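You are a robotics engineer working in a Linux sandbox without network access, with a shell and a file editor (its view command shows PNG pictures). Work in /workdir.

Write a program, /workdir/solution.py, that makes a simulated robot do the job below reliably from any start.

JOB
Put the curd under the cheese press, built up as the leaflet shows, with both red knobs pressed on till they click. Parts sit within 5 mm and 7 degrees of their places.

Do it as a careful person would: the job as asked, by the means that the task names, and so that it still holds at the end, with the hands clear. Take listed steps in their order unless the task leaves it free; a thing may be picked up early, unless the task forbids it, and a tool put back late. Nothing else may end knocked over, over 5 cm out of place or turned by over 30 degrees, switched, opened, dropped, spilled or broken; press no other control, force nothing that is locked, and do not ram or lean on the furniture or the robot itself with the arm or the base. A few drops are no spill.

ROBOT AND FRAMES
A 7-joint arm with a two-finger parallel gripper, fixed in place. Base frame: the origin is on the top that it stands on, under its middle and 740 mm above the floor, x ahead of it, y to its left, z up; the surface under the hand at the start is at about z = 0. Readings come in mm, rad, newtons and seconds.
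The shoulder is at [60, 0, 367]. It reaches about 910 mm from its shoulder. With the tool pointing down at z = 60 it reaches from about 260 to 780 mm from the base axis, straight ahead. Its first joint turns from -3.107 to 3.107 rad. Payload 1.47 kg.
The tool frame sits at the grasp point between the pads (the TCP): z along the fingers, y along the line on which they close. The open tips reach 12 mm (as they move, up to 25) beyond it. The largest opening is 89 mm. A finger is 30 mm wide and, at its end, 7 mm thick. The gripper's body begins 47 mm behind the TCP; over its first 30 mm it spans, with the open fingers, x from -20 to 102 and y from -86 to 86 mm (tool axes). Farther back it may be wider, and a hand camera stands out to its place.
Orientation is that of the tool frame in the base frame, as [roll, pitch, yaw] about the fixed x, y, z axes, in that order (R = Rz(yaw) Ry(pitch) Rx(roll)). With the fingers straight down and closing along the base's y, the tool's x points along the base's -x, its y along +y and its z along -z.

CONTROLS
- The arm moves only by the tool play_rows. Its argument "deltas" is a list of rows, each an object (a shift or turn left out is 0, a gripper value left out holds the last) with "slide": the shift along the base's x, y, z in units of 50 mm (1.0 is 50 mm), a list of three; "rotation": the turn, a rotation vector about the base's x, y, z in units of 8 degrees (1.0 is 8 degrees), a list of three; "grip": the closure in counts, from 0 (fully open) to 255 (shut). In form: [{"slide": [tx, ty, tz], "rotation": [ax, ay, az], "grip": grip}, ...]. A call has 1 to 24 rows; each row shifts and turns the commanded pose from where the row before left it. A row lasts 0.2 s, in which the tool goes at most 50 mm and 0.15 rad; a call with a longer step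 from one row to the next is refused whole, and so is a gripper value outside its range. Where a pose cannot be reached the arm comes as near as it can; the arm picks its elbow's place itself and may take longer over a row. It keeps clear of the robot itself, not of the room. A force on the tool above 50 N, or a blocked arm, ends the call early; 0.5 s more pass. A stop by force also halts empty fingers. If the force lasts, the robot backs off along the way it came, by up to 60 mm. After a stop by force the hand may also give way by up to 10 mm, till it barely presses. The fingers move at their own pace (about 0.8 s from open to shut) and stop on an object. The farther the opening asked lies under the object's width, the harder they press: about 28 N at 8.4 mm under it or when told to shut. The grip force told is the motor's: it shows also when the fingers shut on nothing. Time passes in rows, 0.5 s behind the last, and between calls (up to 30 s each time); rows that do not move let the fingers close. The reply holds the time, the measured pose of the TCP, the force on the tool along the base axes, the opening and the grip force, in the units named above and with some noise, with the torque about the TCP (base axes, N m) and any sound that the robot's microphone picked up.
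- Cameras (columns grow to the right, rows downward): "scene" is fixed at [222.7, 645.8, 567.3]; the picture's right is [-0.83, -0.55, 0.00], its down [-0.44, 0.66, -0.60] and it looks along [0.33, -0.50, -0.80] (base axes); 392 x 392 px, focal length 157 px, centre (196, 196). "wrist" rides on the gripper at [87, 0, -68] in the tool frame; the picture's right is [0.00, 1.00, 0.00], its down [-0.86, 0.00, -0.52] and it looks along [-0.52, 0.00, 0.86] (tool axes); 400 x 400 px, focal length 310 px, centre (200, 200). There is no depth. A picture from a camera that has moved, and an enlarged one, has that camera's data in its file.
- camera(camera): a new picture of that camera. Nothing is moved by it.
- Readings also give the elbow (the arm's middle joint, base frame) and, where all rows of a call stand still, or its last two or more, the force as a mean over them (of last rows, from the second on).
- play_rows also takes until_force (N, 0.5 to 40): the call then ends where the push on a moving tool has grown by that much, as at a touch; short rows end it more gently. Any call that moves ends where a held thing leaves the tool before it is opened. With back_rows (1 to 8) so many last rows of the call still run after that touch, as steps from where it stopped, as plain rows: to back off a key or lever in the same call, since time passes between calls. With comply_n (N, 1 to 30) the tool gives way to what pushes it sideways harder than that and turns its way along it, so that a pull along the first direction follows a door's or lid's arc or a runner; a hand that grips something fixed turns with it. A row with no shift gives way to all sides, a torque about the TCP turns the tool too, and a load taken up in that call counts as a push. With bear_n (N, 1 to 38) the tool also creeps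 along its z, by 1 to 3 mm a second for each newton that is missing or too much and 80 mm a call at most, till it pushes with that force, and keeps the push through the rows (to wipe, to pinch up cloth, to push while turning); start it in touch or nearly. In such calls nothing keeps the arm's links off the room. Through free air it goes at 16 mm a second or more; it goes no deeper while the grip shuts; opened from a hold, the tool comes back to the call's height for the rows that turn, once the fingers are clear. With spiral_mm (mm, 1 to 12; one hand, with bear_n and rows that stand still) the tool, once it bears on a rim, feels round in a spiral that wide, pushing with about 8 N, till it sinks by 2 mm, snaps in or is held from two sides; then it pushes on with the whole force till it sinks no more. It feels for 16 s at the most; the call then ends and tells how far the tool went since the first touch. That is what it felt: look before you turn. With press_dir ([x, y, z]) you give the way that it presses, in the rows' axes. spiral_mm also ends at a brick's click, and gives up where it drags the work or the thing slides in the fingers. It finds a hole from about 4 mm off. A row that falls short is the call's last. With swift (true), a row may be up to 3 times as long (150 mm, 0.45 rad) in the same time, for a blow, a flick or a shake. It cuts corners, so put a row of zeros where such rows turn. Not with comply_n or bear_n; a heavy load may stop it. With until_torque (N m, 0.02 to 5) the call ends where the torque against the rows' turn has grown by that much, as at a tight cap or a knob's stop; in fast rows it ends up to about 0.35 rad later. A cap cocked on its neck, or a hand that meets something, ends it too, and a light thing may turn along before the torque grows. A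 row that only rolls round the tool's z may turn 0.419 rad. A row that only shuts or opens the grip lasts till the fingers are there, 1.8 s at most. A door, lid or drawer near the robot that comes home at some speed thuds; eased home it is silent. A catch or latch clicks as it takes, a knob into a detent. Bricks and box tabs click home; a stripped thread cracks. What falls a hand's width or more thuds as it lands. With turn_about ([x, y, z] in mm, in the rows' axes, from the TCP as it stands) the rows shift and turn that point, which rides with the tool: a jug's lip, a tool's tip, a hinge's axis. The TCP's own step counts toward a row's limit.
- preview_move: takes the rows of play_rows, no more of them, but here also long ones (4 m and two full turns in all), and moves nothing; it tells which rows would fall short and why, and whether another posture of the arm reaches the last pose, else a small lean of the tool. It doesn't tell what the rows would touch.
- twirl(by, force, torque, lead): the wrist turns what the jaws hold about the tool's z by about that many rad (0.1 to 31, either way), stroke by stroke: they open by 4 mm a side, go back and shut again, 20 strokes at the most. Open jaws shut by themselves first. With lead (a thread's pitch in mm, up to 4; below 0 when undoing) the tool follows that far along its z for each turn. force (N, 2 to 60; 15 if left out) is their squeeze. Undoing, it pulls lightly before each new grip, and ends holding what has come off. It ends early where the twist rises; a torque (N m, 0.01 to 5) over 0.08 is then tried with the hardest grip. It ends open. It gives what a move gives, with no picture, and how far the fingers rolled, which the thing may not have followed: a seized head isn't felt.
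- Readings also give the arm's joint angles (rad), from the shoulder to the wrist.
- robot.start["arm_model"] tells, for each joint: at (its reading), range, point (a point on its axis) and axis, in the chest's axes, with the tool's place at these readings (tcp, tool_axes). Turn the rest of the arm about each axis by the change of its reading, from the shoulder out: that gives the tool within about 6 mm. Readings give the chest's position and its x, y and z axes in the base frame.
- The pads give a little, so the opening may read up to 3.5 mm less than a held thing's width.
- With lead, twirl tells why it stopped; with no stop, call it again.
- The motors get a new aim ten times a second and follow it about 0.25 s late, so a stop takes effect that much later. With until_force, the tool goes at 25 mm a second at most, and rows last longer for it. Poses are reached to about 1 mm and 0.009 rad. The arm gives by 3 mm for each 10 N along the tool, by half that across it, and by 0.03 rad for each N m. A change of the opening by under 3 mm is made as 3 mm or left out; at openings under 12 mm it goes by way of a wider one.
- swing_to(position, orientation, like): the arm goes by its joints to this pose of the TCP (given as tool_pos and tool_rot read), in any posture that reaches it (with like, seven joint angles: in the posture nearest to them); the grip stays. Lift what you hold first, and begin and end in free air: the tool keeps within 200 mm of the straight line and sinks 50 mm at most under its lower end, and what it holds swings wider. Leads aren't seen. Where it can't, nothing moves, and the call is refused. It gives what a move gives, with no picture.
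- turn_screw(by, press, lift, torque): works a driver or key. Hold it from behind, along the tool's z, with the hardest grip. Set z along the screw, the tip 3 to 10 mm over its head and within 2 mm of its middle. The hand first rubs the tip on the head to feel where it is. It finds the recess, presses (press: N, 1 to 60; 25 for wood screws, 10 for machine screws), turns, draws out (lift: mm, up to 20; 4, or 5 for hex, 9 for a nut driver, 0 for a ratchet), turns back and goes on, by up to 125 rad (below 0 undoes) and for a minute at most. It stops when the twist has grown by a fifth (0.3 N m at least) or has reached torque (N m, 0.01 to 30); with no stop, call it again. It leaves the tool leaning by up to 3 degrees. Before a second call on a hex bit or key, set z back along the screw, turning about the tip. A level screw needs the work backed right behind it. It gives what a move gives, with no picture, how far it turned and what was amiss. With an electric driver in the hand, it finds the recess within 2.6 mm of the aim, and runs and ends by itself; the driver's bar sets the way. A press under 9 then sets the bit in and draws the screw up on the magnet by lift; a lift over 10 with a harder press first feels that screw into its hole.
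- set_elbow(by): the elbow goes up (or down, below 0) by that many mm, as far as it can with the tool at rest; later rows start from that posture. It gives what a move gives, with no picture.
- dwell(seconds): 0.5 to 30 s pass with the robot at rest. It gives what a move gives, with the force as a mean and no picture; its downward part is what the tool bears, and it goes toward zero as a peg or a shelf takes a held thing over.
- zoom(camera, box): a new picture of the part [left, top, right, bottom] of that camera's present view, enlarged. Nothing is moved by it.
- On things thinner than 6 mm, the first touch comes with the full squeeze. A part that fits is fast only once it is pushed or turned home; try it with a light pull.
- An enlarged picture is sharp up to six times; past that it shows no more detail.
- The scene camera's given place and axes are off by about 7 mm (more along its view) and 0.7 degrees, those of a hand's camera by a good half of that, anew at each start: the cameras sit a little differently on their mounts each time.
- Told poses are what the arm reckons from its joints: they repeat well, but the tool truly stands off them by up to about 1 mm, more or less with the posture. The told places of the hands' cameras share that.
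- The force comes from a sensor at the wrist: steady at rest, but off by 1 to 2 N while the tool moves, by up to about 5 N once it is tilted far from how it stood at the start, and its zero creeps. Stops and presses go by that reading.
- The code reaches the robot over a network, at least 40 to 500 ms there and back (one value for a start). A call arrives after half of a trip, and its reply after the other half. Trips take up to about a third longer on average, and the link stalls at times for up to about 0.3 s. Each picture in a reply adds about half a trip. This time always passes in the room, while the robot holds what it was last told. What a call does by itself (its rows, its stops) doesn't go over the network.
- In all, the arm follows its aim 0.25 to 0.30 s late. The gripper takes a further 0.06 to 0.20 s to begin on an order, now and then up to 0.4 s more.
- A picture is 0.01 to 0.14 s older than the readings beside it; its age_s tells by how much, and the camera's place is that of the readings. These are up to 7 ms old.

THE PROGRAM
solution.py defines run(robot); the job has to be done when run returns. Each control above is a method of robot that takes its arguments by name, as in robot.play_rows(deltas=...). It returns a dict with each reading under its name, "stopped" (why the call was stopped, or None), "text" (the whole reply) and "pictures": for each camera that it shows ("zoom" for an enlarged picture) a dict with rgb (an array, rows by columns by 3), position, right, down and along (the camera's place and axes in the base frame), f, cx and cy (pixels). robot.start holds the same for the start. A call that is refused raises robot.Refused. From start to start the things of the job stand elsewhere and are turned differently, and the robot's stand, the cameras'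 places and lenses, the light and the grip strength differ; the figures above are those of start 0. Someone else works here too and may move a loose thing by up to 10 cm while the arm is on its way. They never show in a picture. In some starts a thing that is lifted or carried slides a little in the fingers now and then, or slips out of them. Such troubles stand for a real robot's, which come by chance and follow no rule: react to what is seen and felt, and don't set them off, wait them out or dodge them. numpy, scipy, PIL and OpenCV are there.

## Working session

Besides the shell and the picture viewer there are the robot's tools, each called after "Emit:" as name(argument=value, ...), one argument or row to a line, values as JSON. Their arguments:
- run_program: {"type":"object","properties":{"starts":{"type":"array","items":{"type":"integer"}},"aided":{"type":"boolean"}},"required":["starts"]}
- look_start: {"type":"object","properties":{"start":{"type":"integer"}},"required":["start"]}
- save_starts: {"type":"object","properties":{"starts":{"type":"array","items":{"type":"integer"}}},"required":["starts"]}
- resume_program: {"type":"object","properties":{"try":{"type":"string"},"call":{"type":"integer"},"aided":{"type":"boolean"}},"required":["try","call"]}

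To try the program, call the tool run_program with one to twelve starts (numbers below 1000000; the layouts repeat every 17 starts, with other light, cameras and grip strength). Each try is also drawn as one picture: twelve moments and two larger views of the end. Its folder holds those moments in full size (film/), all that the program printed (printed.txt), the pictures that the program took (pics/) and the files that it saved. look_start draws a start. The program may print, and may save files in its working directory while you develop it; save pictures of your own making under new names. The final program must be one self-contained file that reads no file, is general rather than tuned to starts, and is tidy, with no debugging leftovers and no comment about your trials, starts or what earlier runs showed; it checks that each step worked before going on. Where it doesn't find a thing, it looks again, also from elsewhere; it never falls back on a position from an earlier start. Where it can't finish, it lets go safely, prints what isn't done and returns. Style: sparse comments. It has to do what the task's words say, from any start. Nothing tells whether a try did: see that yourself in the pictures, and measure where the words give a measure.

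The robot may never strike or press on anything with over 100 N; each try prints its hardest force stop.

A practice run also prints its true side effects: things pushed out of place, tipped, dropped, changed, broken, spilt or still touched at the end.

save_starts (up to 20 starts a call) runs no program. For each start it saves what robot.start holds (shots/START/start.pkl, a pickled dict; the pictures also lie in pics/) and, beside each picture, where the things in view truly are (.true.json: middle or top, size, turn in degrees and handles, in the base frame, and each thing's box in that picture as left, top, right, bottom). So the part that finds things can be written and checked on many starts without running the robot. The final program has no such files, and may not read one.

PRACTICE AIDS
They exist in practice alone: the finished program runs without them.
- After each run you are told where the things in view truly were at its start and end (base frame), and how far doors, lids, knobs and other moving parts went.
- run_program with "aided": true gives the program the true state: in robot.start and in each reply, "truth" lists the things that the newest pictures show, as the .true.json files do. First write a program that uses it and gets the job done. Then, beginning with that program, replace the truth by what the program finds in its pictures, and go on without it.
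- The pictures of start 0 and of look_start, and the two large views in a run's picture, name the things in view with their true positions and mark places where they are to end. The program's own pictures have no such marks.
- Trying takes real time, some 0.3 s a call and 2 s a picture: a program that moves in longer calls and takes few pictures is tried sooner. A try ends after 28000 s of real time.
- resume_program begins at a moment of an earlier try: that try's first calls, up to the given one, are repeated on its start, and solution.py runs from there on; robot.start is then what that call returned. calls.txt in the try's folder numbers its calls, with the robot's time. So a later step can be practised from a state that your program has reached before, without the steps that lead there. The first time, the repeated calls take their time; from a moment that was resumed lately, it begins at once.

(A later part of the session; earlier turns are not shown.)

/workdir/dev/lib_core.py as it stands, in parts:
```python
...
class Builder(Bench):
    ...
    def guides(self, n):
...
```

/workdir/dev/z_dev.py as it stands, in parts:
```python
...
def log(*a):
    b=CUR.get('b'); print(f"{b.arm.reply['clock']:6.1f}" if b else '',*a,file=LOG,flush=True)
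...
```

Emit:
run_program(
  starts=[2,3,4,7,10,12],
  aided=true,
)

```text
start 2: the program ran to its end; ended at 363 s after 189 calls; force stops 0; side effects: press rack is still touched; picture: runs/015_start2/film.png
truly, at the start (base frame, mm): cheese press base middle [506.0, -105.0, 42.0], turned 134.0 degrees; guide rod middle [603.0, -297.0, 143.0], turned 134.0 degrees; guide rod middle [317.0, -3.0, 143.0], turned 134.0 degrees; whey dish middle [716.0, -396.0, 24.0], turned -13.0 degrees; draining rack middle [832.0, -273.0, 27.0], turned 121.0 degrees; curd hoop middle [729.0, -136.0, 52.0], turned 138.0 degrees; press follower middle [656.0, -12.0, 44.0], turned 4.0 degrees; pressing bar middle [301.0, 163.0, 62.0], turned -136.0 degrees; large iron weight middle [433.0, 122.0, 25.0], turned -179.0 degrees; medium iron weight middle [355.0, 75.0, 23.0], turned 64.0 degrees; small iron weight middle [591.0, -241.0, 22.0], turned 27.0 degrees; top tie bar middle [537.0, 135.0, 31.0], turned 134.0 degrees; rod end knob middle [577.0, 158.0, 16.0], turned 146.0 degrees; dairy board middle [549.0, -63.0, 17.0], turned 134.0 degrees; cheese press leaflet middle [328.0, -301.0, 133.0], turned 123.0 degrees
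truly, at the end (base frame, mm): cheese press base middle [506.0, -105.0, 42.0], turned 134.0 degrees; guide rod middle [603.0, -296.0, 143.0], turned 133.0 degrees; guide rod middle [317.0, -3.0, 143.0], turned 134.0 degrees; whey dish middle [508.0, -105.0, 69.0], turned 78.0 degrees; draining rack middle [503.0, -108.0, 119.0], turned 128.0 degrees; curd hoop middle [749.0, -141.0, 52.0], turned 138.0 degrees; press follower middle [656.0, -12.0, 44.0], turned 4.0 degrees; pressing bar middle [301.0, 163.0, 62.0], turned -136.0 degrees; large iron weight middle [433.0, 122.0, 25.0], turned -179.0 degrees; medium iron weight middle [355.0, 75.0, 23.0], turned 64.0 degrees; small iron weight middle [591.0, -241.0, 22.0], turned 27.0 degrees; top tie bar middle [537.0, 135.0, 31.0], turned 134.0 degrees; dairy board middle [549.0, -63.0, 17.0], turned 134.0 degrees; cheese press leaflet middle [328.0, -301.0, 133.0], turned 123.0 degrees
FAILED at 1 Trouble('it sits badly in the fingers') [(1, 'it sits badly in the fingers'), (1, 'it sits badly in the fingers'), (1, 'it sits badly in the fingers'), (1, 'it sits badly in the fingers'), (1, 'it sits badly in the fingers'), (1, 'it sits badly in the fingers')]
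off 2 clicks 0

start 3: the program ran to its end; ended at 333 s after 159 calls; force stops 0; side effects: none; picture: runs/015_start3/film.png
truly, at the start (base frame, mm): cheese press base middle [335.0, 300.0, 42.0], turned 90.0 degrees; guide rod middle [270.0, 95.0, 143.0], turned 90.0 degrees; guide rod middle [270.0, 505.0, 143.0], turned 90.0 degrees; whey dish middle [279.0, -13.0, 24.0], turned 121.0 degrees; draining rack middle [496.0, -57.0, 27.0], turned -10.0 degrees; curd hoop middle [415.0, 105.0, 52.0], turned 90.0 degrees; press follower middle [530.0, 65.0, 44.0], turned 88.0 degrees; pressing bar middle [375.0, 635.0, 62.0], turned -180.0 degrees; large iron weight middle [366.0, 559.0, 25.0], turned -106.0 degrees; medium iron weight middle [455.0, 202.0, 23.0], turned -70.0 degrees; small iron weight middle [383.0, 470.0, 22.0], turned 57.0 degrees; top tie bar middle [525.0, 450.0, 31.0], turned 90.0 degrees; rod end knob middle [219.0, 570.0, 13.0], turned 91.0 degrees; rod end knob middle [450.0, 375.0, 24.0], turned -64.0 degrees; cheese press leaflet middle [122.0, 378.0, 133.0], turned 95.0 degrees; dairy board middle [395.0, 300.0, 17.0], turned 90.0 degrees
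truly, at the end (base frame, mm): cheese press base middle [335.0, 300.0, 42.0], turned 90.0 degrees; guide rod middle [334.0, 205.0, 164.0], turned 103.0 degrees; guide rod middle [270.0, 505.0, 143.0], turned 90.0 degrees; whey dish middle [335.0, 301.0, 69.0], turned -112.0 degrees; draining rack middle [336.0, 302.0, 76.0], turned 90.0 degrees; curd hoop middle [336.0, 302.0, 115.0], turned 104.0 degrees; press follower middle [335.0, 302.0, 152.0], turned 127.0 degrees; pressing bar middle [375.0, 635.0, 62.0], turned -180.0 degrees; large iron weight middle [366.0, 559.0, 25.0], turned -106.0 degrees; medium iron weight middle [455.0, 202.0, 23.0], turned -70.0 degrees; small iron weight middle [383.0, 470.0, 22.0], turned 57.0 degrees; top tie bar middle [525.0, 450.0, 31.0], turned 90.0 degrees; rod end knob middle [219.0, 570.0, 13.0], turned 91.0 degrees; rod end knob middle [450.0, 375.0, 24.0], turned -64.0 degrees; cheese press leaflet middle [122.0, 378.0, 133.0], turned 95.0 degrees; dairy board middle [395.0, 300.0, 17.0], turned 90.0 degrees
FAILED at 5 Trouble('there is no way to take it') [(1, 'stopped in row 5: the held thing left th'), (5, 'there is no way to take it'), (5, 'there is no way to take it'), (5, 'there is no way to take it'), (5, 'there is no way to take it'), (5, 'there is no way to take it'), (5, 'there is no way to take it')]
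off 1 2 2 2 1 clicks 0

start 4: the program ran to its end; ended at 1151 s after 436 calls; force stops 0; side effects: none; picture: runs/015_start4/film.png
truly, at the start (base frame, mm): cheese press base middle [382.0, 345.0, 42.0], turned 90.0 degrees; guide rod middle [316.0, 140.0, 143.0], turned 90.0 degrees; guide rod middle [318.0, 550.0, 143.0], turned 90.0 degrees; whey dish middle [330.0, 20.0, 24.0], turned -51.0 degrees; draining rack middle [562.0, 8.0, 27.0], turned 126.0 degrees; curd hoop middle [534.0, 162.0, 52.0], turned -54.0 degrees; press follower middle [537.0, 284.0, 44.0], turned 90.0 degrees; pressing bar middle [424.0, 680.0, 62.0], turned 180.0 degrees; large iron weight middle [496.0, 589.0, 25.0], turned 90.0 degrees; medium iron weight middle [495.0, 504.0, 23.0], turned 90.0 degrees; small iron weight middle [618.0, 279.0, 15.0], turned -63.0 degrees; top tie bar middle [573.0, 494.0, 31.0], turned 90.0 degrees; rod end knob middle [511.0, 383.0, 24.0], turned -68.0 degrees; rod end knob middle [271.0, 636.0, 10.0], turned 79.0 degrees; cheese press leaflet middle [150.0, 363.0, 133.0], turned 86.0 degrees; dairy board middle [442.0, 344.0, 17.0], turned 90.0 degrees
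truly, at the end (base frame, mm): cheese press base middle [382.0, 345.0, 42.0], turned 90.0 degrees; guide rod middle [381.0, 250.0, 164.0], turned 99.0 degrees; guide rod middle [383.0, 440.0, 164.0], turned 79.0 degrees; whey dish middle [383.0, 346.0, 69.0], turned -17.0 degrees; draining rack middle [383.0, 347.0, 76.0], turned -91.0 degrees; curd hoop middle [383.0, 346.0, 114.0], turned -26.0 degrees; press follower middle [383.0, 346.0, 151.0], turned 106.0 degrees; pressing bar middle [383.0, 346.0, 219.0], turned -90.0 degrees; large iron weight middle [383.0, 346.0, 208.0], turned 68.0 degrees; medium iron weight middle [384.0, 346.0, 228.0], turned 148.0 degrees; small iron weight middle [383.0, 346.0, 245.0], turned -43.0 degrees; top tie bar middle [573.0, 494.0, 31.0], turned 90.0 degrees; rod end knob middle [511.0, 383.0, 24.0], turned -68.0 degrees; rod end knob middle [271.0, 636.0, 10.0], turned 79.0 degrees; dairy board middle [442.0, 344.0, 17.0], turned 90.0 degrees; cheese press leaflet middle [150.0, 363.0, 133.0], turned 86.0 degrees
FAILED at 10 Trouble('no free way for the arm') [(0, 'the fingers missed it'), (1, 'stopped in row 10: the held thing left t'), (10, 'it was not found'), (10, 'the fingers missed it'), (10, 'no free way for the arm'), (10, 'no free way for the arm'), (10, 'no free way for the arm'), (10, 'no free way for the arm')]
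off 1 2 2 2 1 1 1 1 2 1 clicks 0

start 7: the program ran to its end; ended at 369 s after 183 calls; force stops 0; side effects: none; picture: runs/015_start7/film.png
truly, at the start (base frame, mm): cheese press base middle [365.0, -338.0, 42.0], turned 2.0 degrees; guide rod middle [158.0, -281.0, 143.0], turned 2.0 degrees; guide rod middle [568.0, -265.0, 143.0], turned 2.0 degrees; whey dish middle [30.0, -232.0, 20.0], turned 109.0 degrees; draining rack middle [32.0, -412.0, 27.0], turned -39.0 degrees; curd hoop middle [174.0, -425.0, 52.0], turned 2.0 degrees; press follower middle [274.0, -522.0, 44.0], turned -92.0 degrees; pressing bar middle [702.0, -365.0, 62.0], turned 92.0 degrees; large iron weight middle [776.0, -414.0, 20.0], turned -176.0 degrees; medium iron weight middle [530.0, -444.0, 23.0], turned 2.0 degrees; small iron weight middle [445.0, -447.0, 22.0], turned 2.0 degrees; top tie bar middle [523.0, -522.0, 31.0], turned 2.0 degrees; rod end knob middle [554.0, -315.0, 24.0], turned 77.0 degrees; rod end knob middle [593.0, -382.0, 24.0], turned -155.0 degrees; dairy board middle [368.0, -398.0, 17.0], turned 2.0 degrees
truly, at the end (base frame, mm): cheese press base middle [366.0, -338.0, 42.0], turned 2.0 degrees; guide rod middle [271.0, -342.0, 164.0], turned 15.0 degrees; guide rod middle [460.0, -335.0, 164.0], turned -10.0 degrees; whey dish middle [366.0, -339.0, 69.0], turned -176.0 degrees; draining rack middle [366.0, -338.0, 76.0], turned 2.0 degrees; curd hoop middle [366.0, -338.0, 114.0], turned 29.0 degrees; press follower middle [367.0, -338.0, 151.0], turned -71.0 degrees; pressing bar middle [366.0, -338.0, 219.0], turned 2.0 degrees; large iron weight middle [777.0, -414.0, 20.0], turned -175.0 degrees; medium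 iron weight middle [530.0, -444.0, 23.0], turned 2.0 degrees; small iron weight middle [445.0, -447.0, 22.0], turned 2.0 degrees; top tie bar middle [523.0, -522.0, 31.0], turned 2.0 degrees; rod end knob middle [554.0, -315.0, 24.0], turned 77.0 degrees; rod end knob middle [593.0, -382.0, 24.0], turned -155.0 degrees; dairy board middle [368.0, -398.0, 17.0], turned 2.0 degrees; cheese press leaflet middle [480.0, -82.0, 133.0], turned -8.0 degrees
FAILED at 7 Trouble('there is no way to take it') [(7, 'no free way for the arm'), (7, 'there is no way to take it'), (7, 'there is no way to take it'), (7, 'there is no way to take it'), (7, 'there is no way to take it'), (7, 'there is no way to take it')]
off 1 0 0 1 1 1 0 clicks 0

start 10: the program ran to its end; ended at 368 s after 202 calls; force stops 0; side effects: press rack is still touched; picture: runs/015_start10/film.png
truly, at the start (base frame, mm): cheese press base middle [350.0, -369.0, 42.0], turned 88.0 degrees; guide rod middle [278.0, -572.0, 143.0], turned 88.0 degrees; guide rod middle [292.0, -162.0, 143.0], turned 88.0 degrees; whey dish middle [327.0, -745.0, 24.0], turned 44.0 degrees; draining rack middle [552.0, -600.0, 27.0], turned -1.0 degrees; curd hoop middle [382.0, -579.0, 52.0], turned 80.0 degrees; press follower middle [534.0, -403.0, 44.0], turned -42.0 degrees; pressing bar middle [401.0, -35.0, 62.0], turned 178.0 degrees; large iron weight middle [470.0, -128.0, 25.0], turned 88.0 degrees; medium iron weight middle [479.0, -265.0, 23.0], turned -157.0 degrees; small iron weight middle [557.0, -63.0, 22.0], turned 8.0 degrees; top tie bar middle [545.0, -225.0, 31.0], turned 88.0 degrees; rod end knob middle [471.0, 41.0, 13.0], turned 179.0 degrees; rod end knob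 middle [410.0, -107.0, 24.0], turned -153.0 degrees; cheese press leaflet middle [64.0, -369.0, 133.0], turned 92.0 degrees
truly, at the end (base frame, mm): cheese press base middle [350.0, -369.0, 42.0], turned 88.0 degrees; guide rod middle [278.0, -572.0, 143.0], turned 88.0 degrees; guide rod middle [292.0, -162.0, 143.0], turned 88.0 degrees; whey dish middle [350.0, -367.0, 69.0], turned 13.0 degrees; draining rack middle [351.0, -367.0, 117.0], turned 88.0 degrees; curd hoop middle [382.0, -579.0, 52.0], turned 80.0 degrees; press follower middle [534.0, -403.0, 44.0], turned -42.0 degrees; pressing bar middle [401.0, -35.0, 62.0], turned 178.0 degrees; large iron weight middle [470.0, -128.0, 25.0], turned 88.0 degrees; medium iron weight middle [479.0, -265.0, 23.0], turned -157.0 degrees; small iron weight middle [557.0, -63.0, 22.0], turned 8.0 degrees; top tie bar middle [545.0, -225.0, 31.0], turned 88.0 degrees; rod end knob middle [471.0, 41.0, 13.0], turned 179.0 degrees; rod end knob middle [410.0, -107.0, 24.0], turned -153.0 degrees; dairy board middle [410.0, -371.0, 17.0], turned 88.0 degrees; cheese press leaflet middle [64.0, -369.0, 133.0], turned 92.0 degrees
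FAILED at 1 Trouble('it sits badly in the fingers') [(0, 'it sits badly in the fingers'), (0, 'it does not sit in its place'), (1, 'it sits badly in the fingers'), (1, 'it sits badly in the fingers'), (1, 'it sits badly in the fingers'), (1, 'it sits badly in the fingers'), (1, 'it sits badly in the fingers'), (1, 'it sits badly in the fingers')]
off 2 clicks 0

start 12: the program ran to its end; ended at 714 s after 403 calls; force stops 0; side effects: none; picture: runs/015_start12/film.png
truly, at the start (base frame, mm): cheese press base middle [300.0, 372.0, 42.0], turned 91.0 degrees; guide rod middle [240.0, 165.0, 143.0], turned 91.0 degrees; guide rod middle [230.0, 575.0, 143.0], turned 91.0 degrees; whey dish middle [296.0, -8.0, 24.0], turned -146.0 degrees; draining rack middle [490.0, 44.0, 27.0], turned -168.0 degrees; curd hoop middle [506.0, 209.0, 52.0], turned 19.0 degrees; press follower middle [497.0, 346.0, 44.0], turned -129.0 degrees; pressing bar middle [332.0, 708.0, 62.0], turned -179.0 degrees; large iron weight middle [398.0, 633.0, 25.0], turned 66.0 degrees; medium iron weight middle [408.0, 535.0, 23.0], turned 91.0 degrees; small iron weight middle [271.0, 594.0, 22.0], turned 0.0 degrees; top tie bar middle [486.0, 527.0, 31.0], turned 91.0 degrees; rod end knob middle [487.0, 690.0, 24.0], turned 60.0 degrees; rod end knob middle [283.0, 778.0, 10.0], turned 159.0 degrees; dairy board middle [360.0, 373.0, 17.0], turned 91.0 degrees; cheese press leaflet middle [33.0, 438.0, 133.0], turned 97.0 degrees
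truly, at the end (base frame, mm): cheese press base middle [300.0, 372.0, 42.0], turned 91.0 degrees; guide rod middle [302.0, 277.0, 164.0], turned 98.0 degrees; whey dish middle [300.0, 372.0, 69.0], turned -102.0 degrees; draining rack middle [300.0, 373.0, 76.0], turned -88.0 degrees; curd hoop middle [301.0, 373.0, 114.0], turned 53.0 degrees; press follower middle [302.0, 373.0, 151.0], turned -110.0 degrees; pressing bar middle [301.0, 373.0, 219.0], turned 91.0 degrees; large iron weight middle [301.0, 373.0, 208.0], turned 76.0 degrees; medium iron weight middle [301.0, 373.0, 228.0], turned 167.0 degrees; small iron weight middle [301.0, 373.0, 245.0], turned -118.0 degrees; top tie bar middle [300.0, 372.0, 274.0], turned 92.0 degrees; rod end knob middle [298.0, 467.0, 291.0], turned 94.0 degrees; rod end knob middle [302.0, 277.0, 291.0], turned -153.0 degrees; cheese press leaflet middle [33.0, 438.0, 133.0], turned 97.0 degrees; dairy board middle [360.0, 373.0, 17.0], turned 91.0 degrees
done 13 [(0, 'it does not sit in its place')]
off 0 1 1 2 1 1 1 1 1 1 1 1 1 clicks 2
```

```bash
cd /workdir/runs; cat > ../dev/lg.sh <<'E'
#!/bin/bash
# lg.sh run t0 t1 : compact log between robot times
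awk -v a=${2:-0} -v b=${3:-99999} '($1+0>=a && $1+0<=b && $1+0>0)' /workdir/runs/$1/log.txt | grep -v '  steer' | sed -e 's/ like 0\.[0-9]* err\[[^]]*\] tilt [0-9./]* d / d /; s/ guides.*//; s/play_rows //; s/stopped in row/row/; s/  */ /g; s/\[ /[/g' | cut -c1-${4:-190}
E
chmod +x ../dev/lg.sh; echo == 2; ../dev/lg.sh 015_start2 0 200; echo == 10;  ../dev/lg.sh 015_start10 0 240
```

```text
== 2
 72.6 survey mount [-0.3 1.6 2. ] [] [('first knob', [138.0, -232.0, 15.0], 142), ('second knob', [403.0, -77.0, 16.0], 23)]
 72.6 PICK whey dish #25
 90.1 confirm True pic0 like 0.65 err[-0.6 0.5 -0.9] tilt 0.1/0
 98.8 picked #35 direct=True cost 9 pitch -22 aside 0 width 4.5 force [0.2 -0.2 -1.5]
 109.0 held True pic1 like 0.52 err[-5.3 4.6 -2. ] tilt 2.0/2 d [-2.8 0.2 1.8] [0.3 -1.9 -0.1]
 110.7 held True pic2 like 0.46 err[-9.8 8.9 -5.5] tilt 1.1/3 d [-5.1 0.1 4.7] [0.4 -0.9 -0.1]
 112.0 held True pic3 like 0.54 err[-1.9 1.3 -0.7] tilt 3.3/4 d [9. 0.1 -7.5] [0.1 3.2 -0. ]
 116.2 # 47 row 13: touch F [-0.2, 0.1, 0.3] w 4.5
 119.5 inserted [0.8 -0.4 -0.5] [-0.2 0.1 0.3]
 122.5 offset 1.8 pic4 like 0.66 err[-1.3 0.5 0.5] tilt 0.6/0 off [-1.6 -0.5 0.5]
 122.5 PICK draining rack #50
 128.8 confirm True pic5 like 0.83 err[-1. 0.9 -1.4] tilt 0.1/0
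 137.3 picked #59 direct=True cost 19 pitch 30 aside 0 width 6.1 force [-0.1 0. -0.5]
 146.8 held True pic6 like 0.48 err[-1.6 0.5 -0.7] tilt 0.8/1 d [-6.1 0.4 -5.3] [-0.4 -0.4 -1.6]
 146.8 TROUBLE #63 it sits badly in the fingers ['fit_part', 'g', 'insert', 'line_up']
 156.1 held True pic7 d [-0.8 0. 0.2] [-0.4 0.1 -1.1]
 157.5 # 69 row 12: touch F [0.3, -0.2, 0.5] w 6.1
 163.5 set aside at [-348.3 -114.8 16.1] 0
 163.5 PICK draining rack #71
 165.8 confirm True pic8 like 0.84 err[-1.2 1. -1.1] tilt 0.4/0
 168.6 confirm True pic9 like 0.83 err[-1.3 1.2 -1.3] tilt 0.4/0
 177.6 picked #83 direct=True cost 19 pitch 30 aside 0 width 6.1 force [-0.3 -0.2 -0.6]
 187.0 held True pic10 like 0.40 err[2.3 1.5 -9.7] tilt 13.5/2 d [-8.5 0.2 3.8] [0.2 13.5 -0.5]
 189.4 held True pic11 like 0.43 err[-1.3 1. -1.8] tilt 11.6/13 d [3.1 0.2 -7.5] [-0. -12. 0.8]
 189.4 TROUBLE #89 it sits badly in the fingers ['fit_part', 'g', 'insert', 'line_up']
 197.3 held True pic12 d [0.2 0. -0.1] [-0.2 0.4 0.5]
 198.6 # 95 row 13: touch F [0.2, 0.2, 0.8] w 6.1
== 10
 67.6 survey mount [2.3 -1.8 -7.1] [] [('first knob', [264.0, -51.0, 26.0], 0), ('second knob', [413.0, -108.0, 15.0], 91)]
 67.6 PICK whey dish #24
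 78.1 confirm True pic0 like 0.69 err[0.2 0.5 -0.5] tilt 0.1/0
 86.6 picked #33 direct=True cost 13 pitch 38 aside 0 width 4.0 force [-0.9 -0.1 -0.9]
 96.6 held True pic1 like 0.51 err[1.6 0.6 1.5] tilt 25.9/2 d [-2.8 0.1 -6.5] [0.3 -25.6 0.4]
 96.6 TROUBLE #37 it sits badly in the fingers ['fit_part', 'g', 'insert', 'line_up']
 106.7 held True pic2 d [-11.3 0. 13.3] [0.1 25.1 0.1]
 116.6 set aside at [-376.9 10.2 16.9] 0
 116.6 PICK whey dish #45
 119.8 confirm True pic3 like 0.51 err[2.9 0.5 -6.4] tilt 0.2/0
 123.4 confirm True pic4 like 0.54 err[0.8 -1.4 -5.7] tilt 0.2/0
 131.8 picked #56 direct=True cost 14 pitch 38 aside 0 width 2.8 force [-0.7 -0.2 -0.5]
 141.8 held True pic5 like 0.54 err[-2.2 1.2 -13.6] tilt 7.2/0 d [-13.3 -0.1 -0.2] [0.1 -7.3 0. ]
 144.1 held True pic6 like 0.58 err[-1.2 -0.1 -14.5] tilt 2.4/7 d [-0.7 -0.1 -0.3] [0. 2.6 0. ]
 145.6 held True pic7 like 0.61 err[-1.4 0.3 -15.4] tilt 0.7/5 d [-0.1 -0. 1. ] [0.1 0.8 0.1]
 150.8 inserted [-0. 0.2 -5.5] [-1.1 -0.1 -0.8]
 153.8 offset 5.3 pic8 like 0.57 err[-0.6 -1. -6.2] tilt 5.4/0 off [-1.3 -1.6 -4.9]
 153.8 TROUBLE #70 it does not sit in its place ['<module>', 'run', 'build', 'fit_part']
 153.8 PICK whey dish #70
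 160.0 confirm True pic9 like 0.61 err[-1.6 0. -5. ] tilt 3.8/0
 165.5 confirm True pic10 like 0.68 err[0.3 0.3 -3. ] tilt 1.9/0
 169.4 confirm True pic11 like 0.70 err[-0.3 0.2 -1.1] tilt 1.9/0
 179.0 picked #85 direct=True cost 7 pitch 0 aside 0 width 4.3 force [-0.5 0. -0.9]
 180.3 held True pic12 like 0.64 err[0. -0.9 -1.2] tilt 0.8/0 d [-0.4 -0.1 1.5] [0.1 0.9 0. ]
 181.8 held True pic13 like 0.66 err[0.2 -1.3 -0.5] tilt 0.1/0 d [-0.3 -0.1 -0.1] [0.1 -0.1 -0. ]
 184.6 # 93 row 12: touch F [-0.7, 0.3, 0.9] w 4.3
 187.7 inserted [1.1 0.1 0.4] [-0.7 0.3 0.9]
 190.9 offset 1.9 pic14 like 0.72 err[0.6 -0.2 -0.3] tilt 0.4/0 off [1.6 -0.5 1. ]
 190.9 PICK draining rack #96
 195.2 confirm True pic15 like 0.81 err[-0.1 0.1 -1.9] tilt 0.0/0
 204.4 picked #105 direct=True cost 15 pitch 15 aside 0 width 6.8 force [-0.5 -0.2 -0.3]
 210.7 held True pic16 like 0.73 err[0.3 0.3 -1.7] tilt 0.4/0 d [-0.2 -0.7 -0.8] [0.1 0.1 0.2]
 210.7 TROUBLE #108 it sits badly in the fingers ['fit_part', 'g', 'insert', 'line_up']
 218.2 held True pic17 d [-0. -0.1 0.4] [0.1 -0.4 0. ]
 219.2 # 114 row 13: touch F [-0.2, -0.3, 0.9] w 6.8
 225.4 set aside at [-224.9 -209.6 15.7] 0
 225.4 PICK draining rack #116
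 227.4 confirm True pic18 like 0.81 err[0.8 -0.1 -2.2] tilt 0.5/0
 235.1 picked #123 direct=True cost 15 pitch 15 aside 0 width 6.8 force [-0.4 -0.6 -0.4]
```

```bash
cd /workdir/runs; echo == 3; ../dev/lg.sh 015_start3 0 999 170| grep -v -e touch -e inserted; echo == 7;  ../dev/lg.sh 015_start7 0 999 170 | grep -v -e touch -e inserted
```

```text
== 3
 69.1 survey mount [3.3 -2. -11.2] [] [('first knob', [75.0, -115.0, 27.0], 0), ('second knob', [269.0, 116.0, 15.0], 89)]
 69.1 PICK whey dish #22
 80.8 confirm True pic0 like 0.63 err[0. 0.6 -0.3] tilt 0.1/0
 88.5 picked #30 direct=True cost 8 pitch -15 aside 0 width 3.6 force [0.7 -0.6 -1.5]
 101.2 held True pic1 like 0.43 err[0. -1.3 -2.7] tilt 1.8/1 d [0.3 -0. 1. ] [-0.2 -1.8 0. ]
 102.8 held True pic2 like 0.54 err[-0.5 -2.3 -1.3] tilt 1.5/2 d [-0.7 -0.1 -0.5] [-0.5 1.4 0.1]
 112.7 offset 1.7 pic3 like 0.62 err[0.3 0.5 -0.4] tilt 0.4/0 off [1.3 -0.3 -0.9]
 112.7 PICK draining rack #45
 117.7 confirm True pic4 like 0.77 err[0.1 0.7 -0.6] tilt 0.0/0
 123.4 # 52 row 5: the held thing left the tool F [0.1, 0.0, -0.2] w 0.0
 124.9 TROUBLE #52 row 5: the held thing left the tool; the commanded pose is now the measured one ['g', 'g', 'pick', 'check']
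 124.9 SEEK draining rack
 132.8 confirm True pic5 like 0.78 err[-0.4 -0. -0.4] tilt 0.0/0
 132.8 found draining rack [496.6 -56. 26.6]
 132.8 PICK draining rack #58
 137.2 confirm True pic6 like 0.77 err[-0.5 0.2 -0.4] tilt 0.0/0
 144.6 picked #65 direct=True cost 6 pitch 0 aside 0 width 4.8 force [0. 0. -0.6]
 153.6 held True pic7 like 0.64 err[0.3 -0.7 -0.4] tilt 0.1/0 d [-0.7 0.2 -0.1] [-0.1 -0.1 0.3]
 154.9 held True pic8 like 0.63 err[-0.3 -0.1 -0.4] tilt 0.1/0 d [0.2 0. 0.1] [0. 0. -0.4]
 162.2 offset 2.0 pic9 like 0.75 err[-0.4 -0.1 -0.2] tilt 0.1/0 off [1.7 -0.6 -0.7]
 162.2 PICK curd hoop #76
 170.1 confirm True pic10 like 0.78 err[-0.1 0.6 -0.2] tilt 0.1/0
 179.4 picked #86 direct=True cost 3 pitch -7 aside 0 width 6.4 force [0.3 -0.1 -2.8]
 185.3 held True pic11 like 0.69 err[-0.2 -0.5 -0.1] tilt 3.3/3 d [0.2 0.3 1.2] [-0. -3.2 -0. ]
 186.6 held True pic12 like 0.68 err[-0.1 0.4 -0.3] tilt 0.1/0 d [0.2 0. -0.2] [0. 0. -0.]
 195.9 offset 2.2 pic13 like 0.76 err[-0.2 0.2 0.1] tilt 0.3/0 off [2. -0.9 0.1]
 195.9 PICK follower #99
 202.8 confirm True pic14 like 0.61 err[0.1 0.7 0.4] tilt 0.0/0
 210.5 picked #108 direct=True cost 4 pitch 0 aside 0 width 35.3 force [0.1 -0.2 -0.5]
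 216.4 held True pic15 like 0.56 err[-0.2 -0.5 -0.3] tilt 0.4/0 d [-0.5 -0. 1. ] [-0.1 -0.3 -0. ]
 217.8 held True pic16 like 0.55 err[0.2 -0.1 -0.1] tilt 0.2/0 d [0.6 -0.1 -0.1] [0.1 0.1 0. ]
 226.2 offset 1.4 pic17 like 0.66 err[-0.1 -0.8 -1. ] tilt 0.9/0 off [1.1 0. -1. ]
 226.2 PICK first guide rod #119
 237.8 confirm True pic18 like 0.54 err[-1.1 0.1 -0.7] tilt 0.1/0
 246.4 picked #130 direct=True cost 4 pitch -15 aside 0 width 16.0 force [0.2 -0.6 -1.2]
 252.3 held True pic20 like 0.59 err[-1.3 0. -0.8] tilt 0.6/0 d [-0.4 -0.4 0.5] [-0.1 0.6 0. ]
 253.8 held True pic22 like 0.54 err[-0.9 -0.6 -0.4] tilt 0.1/1 d [-0.5 -0.1 0.3] [-0.1 0.2 0. ]
 263.2 offset 0.5 pic24 like 0.74 err[0.5 0.6 -0.1] tilt 0.2/0 off [-0.1 0.4 -0. ]
 263.2 PICK second guide rod #146
 274.4 confirm False pic25 like 0.37 err[0.1 0.3 -0.7] tilt 0.3/0
 274.4 SEEK second guide rod
 311.4 confirm True pic26 like 0.47 err[-89.7 122. -144.7] tilt 96.4/0
 311.4 found second guide rod [244.3 327. 19.3]
 311.4 TROUBLE #157 there is no way to take it ['g', 'pick', 'approach', 'plan']
 311.4 PICK second guide rod #157
 311.4 TROUBLE #157 there is no way to take it ['g', 'pick', 'approach', 'plan']
 311.4 PICK second guide rod #157
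 311.4 TROUBLE #157 there is no way to take it ['g', 'pick', 'approach', 'plan']
 311.4 PICK second guide rod #157
 311.4 TROUBLE #157 there is no way to take it ['g', 'pick', 'approach', 'plan']
 311.4 PICK second guide rod #157
 311.4 TROUBLE #157 there is no way to take it ['g', 'pick', 'approach', 'plan']
 311.4 PICK second guide rod #157
 311.4 TROUBLE #157 there is no way to take it ['g', 'pick', 'approach', 'plan']
 311.4 Traceback (most recent call last):
 311.4 off 1 2 2 2 1
== 7
 68.7 survey mount [-1.9 -3. -2. ] [] [('whey dish', [-332.0, 118.0, 22.0], 10), ('large weight', [408.0, -92.0, 22.0], 19), ('first knob', [189.0, 16.0, 28.0], 0), ('sec
 68.7 PICK whey dish #23
 80.3 confirm True pic0 like 0.75 err[-0.2 -0.4 0.6] tilt 11.7/11
 85.3 confirm True pic1 like 0.77 err[-0.5 -0.5 0.3] tilt 11.7/11
 93.8 picked #35 direct=True cost 8 pitch -22 aside 0 width 4.8 force [0.3 -0.1 -0.9]
 104.5 held True pic2 like 0.56 err[-1.4 1.6 -0.7] tilt 1.2/1 d [1.7 -0.1 -0.7] [-0.2 -1.3 0.1]
 106.0 held True pic3 like 0.65 err[-0.8 0.2 -0.8] tilt 0.8/1 d [0.9 -0.1 -0. ] [-0.2 0.8 0.1]
 114.2 offset 1.5 pic4 like 0.65 err[-1. -1.4 0.6] tilt 0.5/0 off [0.1 -1.3 0.7]
 114.2 PICK draining rack #47
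 119.2 confirm True pic5 like 0.82 err[-0.9 0.4 -0.5] tilt 0.1/0
 127.0 picked #54 direct=True cost 6 pitch 0 aside 0 width 4.8 force [0.1 0.2 -0.5]
 133.6 held True pic6 like 0.75 err[-1.6 -0.3 -0.4] tilt 0.5/0 d [-0.1 -0.1 0.2] [0. -0.4 -0.2]
 135.2 held True pic7 like 0.72 err[-1.1 -0.3 -0.6] tilt 0.2/0 d [0.4 -0.1 -0.1] [0. 0.1 -0. ]
 145.8 offset 0.8 pic8 like 0.81 err[-0.5 -0.5 -0.4] tilt 0.2/0 off [0.6 -0.4 -0.3]
 145.8 PICK curd hoop #67
 152.3 confirm True pic9 like 0.79 err[-1.2 -0.6 -0.3] tilt 0.1/0
 161.3 picked #74 direct=True cost 2 pitch 0 aside 0 width 5.9 force [0.1 0.7 -2.8]
 165.2 held True pic10 like 0.73 err[-1. -0.2 -0.2] tilt 0.3/0 d [0. 0.2 0.1] [-0.1 -0. -0. ]
 166.8 held True pic11 like 0.68 err[-0.3 -0.8 0.3] tilt 0.4/0 d [0.5 -0.1 -0. ] [0. 0.1 -0. ]
 176.8 offset 0.9 pic12 like 0.75 err[-0.1 -0.9 -0. ] tilt 0.3/0 off [-0. -0.7 0.6]
 176.8 PICK follower #86
 181.4 confirm True pic13 like 0.70 err[-1.5 0.1 0. ] tilt 0.1/0
 191.0 picked #94 direct=True cost 4 pitch 0 aside 0 width 35.6 force [0.2 0. -0.5]
 195.3 held True pic14 like 0.65 err[-0.5 -0.2 -0.1] tilt 0.6/0 d [-0.1 0.1 0.2] [-0.1 -0.2 -0. ]
 196.9 held True pic15 like 0.66 err[-0.8 -0.3 -0.2] tilt 0.4/0 d [-0.1 -0.1 -0. ] [0.1 0.1 0. ]
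 206.4 offset 1.4 pic16 like 0.72 err[-0.2 -0.2 -0.6] tilt 0.9/0 off [1. 1. 0.1]
 206.4 PICK first guide rod #105
 219.3 confirm True pic17 like 0.61 err[-1. 1.4 -1.3] tilt 0.1/0
 227.6 picked #112 direct=True cost 3 pitch -15 aside 0 width 15.6 force [-0.1 0.1 -0.9]
 230.7 held True pic19 like 0.75 err[-1.8 1.6 -1.1] tilt 0.9/0 d [-1.9 0.2 0.5] [0.1 0.8 -0. ]
 232.4 held True pic21 like 0.71 err[-2. 2. -2.1] tilt 0.5/1 d [-0.5 -0.1 0.6] [0.1 0.1 -0. ]
 242.1 offset 0.2 pic23 like 0.74 err[-1.1 0.4 -0.7] tilt 0.1/0 off [0.1 0.2 -0. ]
 242.1 PICK second guide rod #125
 253.5 confirm True pic24 like 0.50 err[-1. -0.8 -0.9] tilt 0.2/0
 262.5 picked #133 direct=True cost 2 pitch 0 aside 0 width 16.1 force [0.1 0.3 -0.9]
 265.6 held True pic26 like 0.76 err[-1.8 0.4 -1.5] tilt 0.6/0 d [-1.4 -0.3 0.9] [0.2 0.5 -0. ]
 267.4 held True pic28 like 0.78 err[-1.7 0.1 -1. ] tilt 0.1/1 d [-0.5 0. -0.2] [-0. 0.3 0. ]
 279.0 offset 0.4 pic30 like 0.70 err[-0.5 0. -0.6] tilt 0.2/0 off [-0.2 -0.4 -0. ]
 279.0 PICK pressing bar #148
 289.4 confirm True pic31 like 0.71 err[-0.7 -0.6 0. ] tilt 0.0/0
 297.1 picked #155 direct=True cost 5 pitch 15 aside 0 width 9.9 force [0.2 -0.5 -0.9]
 305.1 held True pic32 like 0.71 err[-0.5 -0.4 -0.9] tilt 0.5/1 like 0.33 err[-1.1 0.4 -0.7] tilt 0.1/0 d [-0.6 0.1 0.7] [-0. -0.1 -0.1]
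 306.7 held True pic33 like 0.69 err[0. -0.5 -0.4] tilt 0.4/1 like 0.35 err[-1. 0.5 -0.7] tilt 0.1/0 d [0.1 0. -0.2] [0.1 0. -0. ]
 318.9 offset 1.0 pic34 like 0.61 err[-1. -0.8 -0.7] tilt 0.3/0 off [0.3 -0.7 -0.6]
 318.9 PICK large weight #166
 331.3 confirm True pic35 like 0.83 err[-0.3 -0.7 -1.4] tilt 18.3/19
 341.2 picked #174 direct=False cost 24 pitch -128 aside -8 width 58.1 force [-0.4 0.2 -3.2]
 341.2 TROUBLE #174 no free way for the arm ['set_aside', 'carry', 'go', 'find_route']
 346.0 held True pic36 d [0.2 -0. 0. ] [-0.1 -0.1 -0.1]
 353.4 set aside at [411.4 -91.7 31.8] 162
 353.4 PICK large weight #181
 353.4 TROUBLE #181 there is no way to take it ['g', 'pick', 'approach', 'plan']
 353.4 PICK large weight #181
 353.4 TROUBLE #181 there is no way to take it ['g', 'pick', 'approach', 'plan']
 353.4 PICK large weight #181
 353.4 TROUBLE #181 there is no way to take it ['g', 'pick', 'approach', 'plan']
 353.4 PICK large weight #181
 353.4 TROUBLE #181 there is no way to take it ['g', 'pick', 'approach', 'plan']
 353.4 PICK large weight #181
 353.4 TROUBLE #181 there is no way to take it ['g', 'pick', 'approach', 'plan']
 353.4 Traceback (most recent call last):
 353.4 off 1 0 0 1 1 1 0
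```

```bash
cd /workdir/runs; echo == 4; ../dev/lg.sh 015_start4 0 9999 150| grep -v -e touch -e inserted -e 'held True.*err\[-*[01]\.[0-9]* -*[01]\.[0-9]* -*[01]\.[0-9]*\]' -e 'confirm True.*err\[-*[01]\.[0-9]* -*[01]\.[0-9]* -*[01]\.[0-9]*\]' ; echo == 12;  ../dev/lg.sh 015_start12 0 999 150 | grep -v -e touch -e inserted -e 'held True.*err\[-*[01]\.[0-9]* -*[01]\.[0-9]* -*[01]\.[0-9]*\]' -e 'confirm True.*err\[-*[01]\.[0-9]* -*[01]\.[0-9]* -*[01]\.[0-9]*\]'
```

```text
== 4
 72.7 survey mount [3.1 -1.2 -6.1] [] [('small weight', [-64.0, -237.0, 17.0], 30), ('first knob', [39.0, -129.0, 28.0], 0), ('second knob', [290.0, 1
 72.7 PICK whey dish #22
 92.0 TROUBLE #30 the fingers missed it ['fit_part', 'g', 'g', 'pick']
 92.0 PICK whey dish #30
 98.8 confirm False pic1 like 0.01 err[-68. -58.7 -0.3] tilt 0.1/0
 98.8 SEEK whey dish
 111.0 confirm True pic2 like 0.55 err[-0.9 -1.2 -2. ] tilt 0.0/0
 111.0 found whey dish [397.1 77.8 22. ]
 127.5 picked #48 direct=True cost 6 pitch 0 aside 0 width 4.3 force [0. 0.3 -1. ]
 144.6 offset 1.7 pic6 like 0.65 err[-0. -0.2 0.4] tilt 0.8/0 off [1.2 -1.2 -0.1]
 144.6 PICK draining rack #59
 162.0 picked #68 direct=True cost 6 pitch 0 aside 0 width 4.8 force [0.2 -0.1 -0.6]
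 162.0 # 69 row 10: the held thing left the tool {'heard': 'thud'} F [0.2, -0.2, -0.2] w 0.0
 164.8 TROUBLE #69 row 10: the held thing left the tool; the commanded pose is now the measured one ['insert', 'carry', 'go', 'check']
 164.8 SEEK draining rack
 173.1 found draining rack [558.2 18. 26.5]
 173.1 PICK draining rack #74
 189.6 picked #83 direct=True cost 6 pitch 0 aside 0 width 4.8 force [-0.2 -0.1 -0.4]
 212.7 offset 2.0 pic12 like 0.75 err[0.2 -0.1 -0.2] tilt 0.1/0 off [1.3 -1.4 -0.7]
 212.7 PICK curd hoop #96
 219.7 confirm True pic13 like 0.74 err[-0.4 -0.2 -0. ] tilt 0.0/0
 229.2 picked #103 direct=True cost 2 pitch 0 aside 0 width 6.5 force [0.1 -0.3 -3.6]
 243.9 offset 1.9 pic16 like 0.68 err[-0.1 0.2 0.1] tilt 0.3/0 off [1.5 -1.1 0.1]
 243.9 PICK follower #112
 260.1 picked #120 direct=True cost 4 pitch 0 aside 0 width 36.0 force [-0.1 -0.1 -0.7]
 266.0 held True pic19 like 0.56 err[-0.5 -0.5 0. ] tilt 0.6/0 d [-0. -0.3 0.1] [0.4 0.2 -0. ]
 274.9 offset 1.0 pic20 like 0.67 err[-0.5 -0.9 -0.9] tilt 0.8/0 off [0.3 0.3 -0.9]
 274.9 PICK first guide rod #129
 291.8 picked #136 direct=True cost 3 pitch -15 aside 0 width 16.1 force [-0.6 0.3 -1.3]
 295.1 held True pic23 like 0.46 err[-2.7 -2.3 -1.8] tilt 1.3/0 d [-3.2 0.1 1.1] [0. 1.1 -0. ]
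 297.9 held True pic25 like 0.53 err[-2.7 -2. -1.7] tilt 0.4/1 d [0.4 -0.2 0.6] [0.1 -0. -0. ]
 310.7 offset 0.1 pic27 like 0.71 err[0.4 -0.1 -0.1] tilt 0.1/0 off [-0.1 0.1 -0. ]
 310.7 PICK second guide rod #150
 329.0 picked #158 direct=True cost 2 pitch 0 aside 0 width 16.1 force [0. -0.2 -1.3]
 347.1 offset 0.3 pic34 like 0.66 err[-0.4 0.7 -0.1] tilt 0.1/0 off [-0.4 -0.1 -0. ]
 347.1 PICK pressing bar #173
 367.3 picked #183 direct=True cost 7 pitch 22 aside 0 width 10.1 force [0.2 0.1 -1.3]
 391.8 offset 0.4 pic38 like 0.61 err[-0. 0.4 0.3] tilt 0.2/0 off [0.3 -0. -0.2]
 391.8 PICK large weight #195
 413.3 picked #205 direct=True cost 10 pitch 7 aside 0 width 57.1 force [0.4 0. -3.8]
 434.2 offset 1.0 pic42 like 0.75 err[0. -0.6 -0.5] tilt 0.5/0 off [0.3 -0.1 -1. ]
 434.2 PICK medium weight #217
 452.8 picked #225 direct=True cost 9 pitch -7 aside 0 width 47.3 force [0.1 0.1 -2. ]
 474.2 offset 1.5 pic46 like 0.66 err[0. -0. -0.1] tilt 0.3/0 off [0.8 -1.1 -0.5]
 474.2 PICK small weight #238
 492.1 picked #248 direct=True cost 9 pitch 15 aside 0 width 36.7 force [0.1 0.2 -1.3]
 499.6 held True pic50 like 0.62 err[-0.9 -0.2 0. ] tilt 0.2/0 d [0.2 0.1 -0. ] [-0. 0.1 -0. ]
 509.7 offset 1.4 pic51 like 0.74 err[-0.3 0.1 -0.3] tilt 1.2/0 off [0.9 -0.7 -0.8]
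 509.7 PICK tie bar #258
 519.1 confirm False pic52 like 0.03 err[-0.4 -0.5 -0.4] tilt 0.0/0
 519.1 SEEK tie bar
 530.7 confirm False pic53 like 0.02 err[28.9 -7.7 -12.3] tilt 0.0/0
 534.7 confirm False pic54 like 0.11 err[36.1 -43.5 -16.3] tilt 85.5/0
 547.1 confirm False pic55 like 0.03 err[28.7 -7.7 -11. ] tilt 0.0/0
 560.4 confirm False pic56 like 0.09 err[36.4 31.9 -17.1] tilt 86.6/0
 617.7 confirm False pic57 like 0.07 err[-305.2 -41.1 -29.1] tilt 0.0/0
 649.9 confirm False pic58 like 0.07 err[-285.4 -149.1 3.4] tilt 93.5/0
 712.1 confirm True pic59 like 0.58 err[-0.2 -3.4 -7.9] tilt 0.0/0
 712.1 found tie bar [572.8 490.6 23.1]
 719.6 confirm False pic60 like 0.02 err[-0.2 -3.4 -7.9] tilt 0.0/0
 719.6 SEEK tie bar
 730.9 confirm False pic61 like 0.02 err[28.7 -46. -12.5] tilt 0.0/0
 735.1 confirm False pic62 like 0.10 err[35.8 -62.4 -16.3] tilt 85.9/0
 747.4 confirm False pic63 like 0.04 err[28.6 5.4 -11.6] tilt 0.0/0
 761.3 confirm False pic64 like 0.10 err[35.7 -67.7 -15.9] tilt 87.1/0
 818.0 confirm False pic65 like 0.06 err[-305.2 -42.9 -29. ] tilt 0.0/0
 850.5 confirm False pic66 like 0.07 err[-285.5 -168.2 3.5] tilt 93.7/0
 912.9 confirm False pic67 like 0.28 err[-304.8 -96.2 -25.8] tilt 0.0/0
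 952.5 confirm False pic68 like 0.08 err[27.9 -25.4 -6.5] tilt 82.4/0
1009.4 confirm False pic69 like 0.04 err[-304.7 -35.8 -29.5] tilt 0.0/0
1050.0 confirm False pic70 like 0.02 err[22.1 -371.8 -5.3] tilt 93.3/0
1050.0 TROUBLE #391 it was not found ['approach', 'g', 'g', 'seek']
1050.0 PICK tie bar #391
1050.0 SEEK tie bar
1068.1 # 405 {'out of reach, approached': 'row 5 (row 5: the arm is stretched; short by 15.0 mm and 0.017 rad)'} F [0.8, 0.9, 0.4] w 88.3
1120.0 confirm True pic71 like 0.52 err[-0.4 -0.5 -5.2] tilt 0.0/0
1120.0 found tie bar [572.6 493.5 25.8]
1122.9 # 420 {'out of reach, approached': 'row 7 (row 7: joint 7 at its end (1 is at the shoulder); short by 3.0 mm and 0.122 rad)'} F [-0.2, 0.6, 0.0
1127.1 confirm True pic72 like 0.56 err[-1.2 -0.2 -5.1] tilt 0.0/0
1129.1 # 424 {'out of reach, approached': 'row 1 (row 1: joint 7 at its end (1 is at the shoulder); short by 8.0 mm and 0.0 rad)'} F [0.5, 0.7, -0.4] 
1130.9 # 425 {'out of reach, approached': 'row 1 (row 1: joint 7 at its end (1 is at the shoulder); short by 7.0 mm and 0.0 rad)'} F [0.0, 1.0, 0.0] w
1131.9 # 426 {'out of reach, approached': 'row 1 (row 1: joint 7 at its end (1 is at the shoulder); short by 7.0 mm and 0.0 rad)'} F [0.0, 0.8, 0.1] w
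1132.9 # 427 {'out of reach, approached': 'row 4 (row 4: joint 7 at its end (1 is at the shoulder); short by 4.0 mm and 0.0 rad)'} F [0.2, 1.0, -0.3] 
1139.3 TROUBLE #430 the fingers missed it ['fit_part', 'g', 'g', 'pick']
1139.3 PICK tie bar #430
1140.4 TROUBLE #431 no free way for the arm ['pick', 'approach', 'go', 'find_route']
1140.4 PICK tie bar #431
1143.2 TROUBLE #432 no free way for the arm ['pick', 'approach', 'go', 'find_route']
1143.2 PICK tie bar #432
1145.9 TROUBLE #433 no free way for the arm ['pick', 'approach', 'go', 'find_route']
1145.9 PICK tie bar #433
1148.7 TROUBLE #434 no free way for the arm ['pick', 'approach', 'go', 'find_route']
1148.7 Traceback (most recent call last):
 0.75 if self.held else 1.0)))
1148.7 off 1 2 2 2 1 1 1 1 2 1
== 12
 74.8 survey mount [2.7 0.1 7.9] [] [('first knob', [406.0, 7.0, 13.0], 0), ('second knob', [313.0, -193.0, 26.0], 180)]
 74.8 PICK whey dish #26
 93.8 picked #35 direct=True cost 7 pitch -15 aside 0 width 4.5 force [0.5 0.2 -1.5]
 101.4 held True pic1 like 0.48 err[-1.2 -4.6 -1.7] tilt 1.5/2 d [-3.1 0.1 1.1] [0.1 -1.6 -0. ]
 103.1 held True pic2 like 0.55 err[-0.8 -3.6 -1.6] tilt 0.2/2 d [1.3 0. -0.9] [0.1 0.4 -0. ]
 111.0 offset 3.1 pic3 like 0.59 err[-0.6 -0.4 -0.2] tilt 0.5/0 off [2.9 -0.6 -0.6]
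 111.0 TROUBLE #47 it does not sit in its place ['<module>', 'run', 'build', 'fit_part']
 111.0 PICK whey dish #47
 125.8 picked #55 direct=True cost 5 pitch 0 aside 0 width 4.8 force [0.3 -0.1 -1.4]
 126.7 held True pic5 like 0.51 err[0.3 -0.2 1. ] tilt 0.6/1 d [0.3 -0.3 1.1] [-0. 0.4 0. ]
 128.2 held True pic6 like 0.67 err[0.3 0.6 1. ] tilt 0.3/0 d [0. -0. -0.1] [0.1 0. -0. ]
 137.8 offset 1.3 pic7 like 0.70 err[-0. 0.7 1.6] tilt 0.5/0 off [0.5 -0.2 1.2]
 137.8 PICK draining rack #67
 142.7 confirm True pic8 like 0.79 err[0.1 -0.8 -0. ] tilt 0.1/0
 152.1 picked #76 direct=True cost 6 pitch 0 aside 0 width 4.8 force [0.2 0. -0.5]
 169.4 offset 0.9 pic11 like 0.77 err[-0.1 -1. -0.5] tilt 0.2/0 off [-0.2 -0.1 -0.9]
 169.4 PICK curd hoop #87
 184.1 picked #94 direct=True cost 2 pitch 0 aside 0 width 6.4 force [0.1 -0.2 -3.7]
 199.1 offset 1.0 pic15 like 0.75 err[-0.4 -0.5 0.3] tilt 0.4/0 off [0.3 -0.8 0.5]
 199.1 PICK follower #105
 203.7 confirm True pic16 like 0.62 err[-0.5 -0.6 0. ] tilt 0.1/0
 212.3 picked #112 direct=True cost 4 pitch 0 aside 0 width 35.2 force [0.3 -0.1 -0.8]
 218.0 held True pic18 like 0.58 err[-0.5 0.1 1. ] tilt 0.2/0 d [0. -0.1 -0.4] [-0. 0.2 0. ]
 226.7 offset 1.0 pic19 like 0.69 err[-0.6 -0.6 -0.3] tilt 0.9/0 off [-0.8 -0.6 -0.2]
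 226.7 PICK first guide rod #122
 241.4 confirm True pic20 like 0.43 err[-2.6 -1.9 -2.2] tilt 0.1/0
 249.8 picked #129 direct=True cost 3 pitch -15 aside 0 width 15.7 force [0.4 -0.2 -1.3]
 252.8 held True pic22 like 0.60 err[-1.2 -1.2 -1. ] tilt 0.8/0 d [0. -0.4 -1.1] [-0.2 0.8 0. ]
 265.7 offset 0.5 pic26 like 0.68 err[-0. -0.3 -0.1] tilt 0.3/0 off [-0.3 0.5 -0. ]
 265.7 PICK second guide rod #143
 289.2 picked #152 direct=True cost 2 pitch 0 aside 0 width 15.7 force [0.3 0. -1.4]
 305.4 offset 0.2 pic33 like 0.70 err[0.3 0. 0. ] tilt 0.1/0 off [-0.1 0.2 -0. ]
 305.4 PICK first knob #167
 327.4 picked #177 direct=False cost 30 pitch 30 aside -11 width 25.9 force [0.7 -0.1 0.1]
 345.0 held True pic36 d [-0. -0.3 -0.3] [-0.8 -0.2 -0.5]
 352.3 set aside at [-355. -185. 16.4] 0
 352.3 PICK pressing bar #188
 375.0 picked #197 direct=True cost 6 pitch 15 aside 0 width 9.9 force [0.1 0. -1. ]
 398.0 offset 0.9 pic40 like 0.61 err[-0.5 -0.2 -0.1] tilt 0.4/0 off [-0.3 0.5 -0.6]
 398.0 PICK second knob #209
 425.9 picked #224 direct=False cost 16 pitch 30 aside 0 width 25.3 force [0.4 -0.2 0.1]
 436.5 held True pic44 d [-0.3 -0.3 -0.6] [-1.2 -0.2 -0.7]
 443.5 set aside at [-91. -185. 16.4] 0
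 443.5 PICK large weight #232
 463.7 picked #241 direct=True cost 8 pitch 7 aside 0 width 57.6 force [0.4 -0.1 -3.8]
 481.4 offset 1.2 pic48 like 0.70 err[-0.9 -0.5 -0.7] tilt 0.6/0 off [0.3 -0.1 -1.2]
 481.4 PICK medium weight #251
 500.9 picked #259 direct=True cost 8 pitch -7 aside 0 width 47.2 force [-0.1 -0.2 -1.8]
 521.8 offset 1.2 pic52 like 0.73 err[-0.3 -0. -0.2] tilt 0.3/0 off [0.8 -0.7 -0.7]
 521.8 PICK small weight #272
 532.2 confirm True pic53 like 0.82 err[0.5 0.1 -1. ] tilt 0.0/0
 540.8 picked #282 direct=True cost 10 pitch -15 aside 0 width 37.6 force [0. -0.1 -0.4]
 560.6 offset 1.4 pic56 like 0.72 err[0. 0.1 0.1] tilt 0.3/0 off [0.9 -1. -0.5]
 560.6 PICK tie bar #293
 564.7 confirm True pic57 like 0.82 err[0.1 -1. -1. ] tilt 0.0/0
 572.0 picked #300 direct=True cost 5 pitch 7 aside 0 width 28.0 force [0.3 -0.5 -0.3]
 587.4 offset 1.2 pic60 like 0.67 err[-0.9 -0.5 -0.5] tilt 0.4/0 off [-0.7 0.9 -0.5]
 587.4 PICK first knob #309
 604.1 picked #318 direct=True cost 8 pitch 0 aside 0 width 25.6 force [0.2 -0.5 0.1]
 624.0 offset 1.7 pic65 like 0.79 err[-0.4 -0.6 0.4] tilt 0.4/0 off [0.2 0.9 1.4]
 640.0 # 349 {'heard': 'snap'} F [0.0, -0.6, 30.6] w 0.0
 646.5 pressed 1 #351
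 646.5 offset 1.2 pic66 like 0.77 err[-0.4 0.4 0.8] tilt 0.4/0 off [0.2 0.9 0.8]
 646.5 PICK second knob #352
 664.0 picked #361 direct=True cost 8 pitch 0 aside 0 width 25.9 force [-0.2 -0.5 0.3]
 683.2 offset 1.8 pic71 like 0.78 err[-0.6 -0.4 0.7] tilt 0.5/0 off [0.5 0.2 1.7]
 700.9 # 394 {'heard': 'snap'} F [-0.2, -1.1, 31.6] w 0.0
 708.0 pressed 2 #396
 708.0 offset 1.4 pic72 like 0.78 err[-0.9 0.6 1.3] tilt 0.5/0 off [0.4 0.4 1.3]
 710.7 offset 0.9 pic73 like 0.80 err[-0.1 0. 0.6] tilt 0.1/0 off [-0.2 0.6 0.6]
 713.1 offset 1.0 pic74 like 0.82 err[-0.5 0. 1.1] tilt 0.3/0 off [-0.1 -0. 1. ]
 713.1 off 0 1 1 2 1 1 1 1 1 1 1 1 1
```

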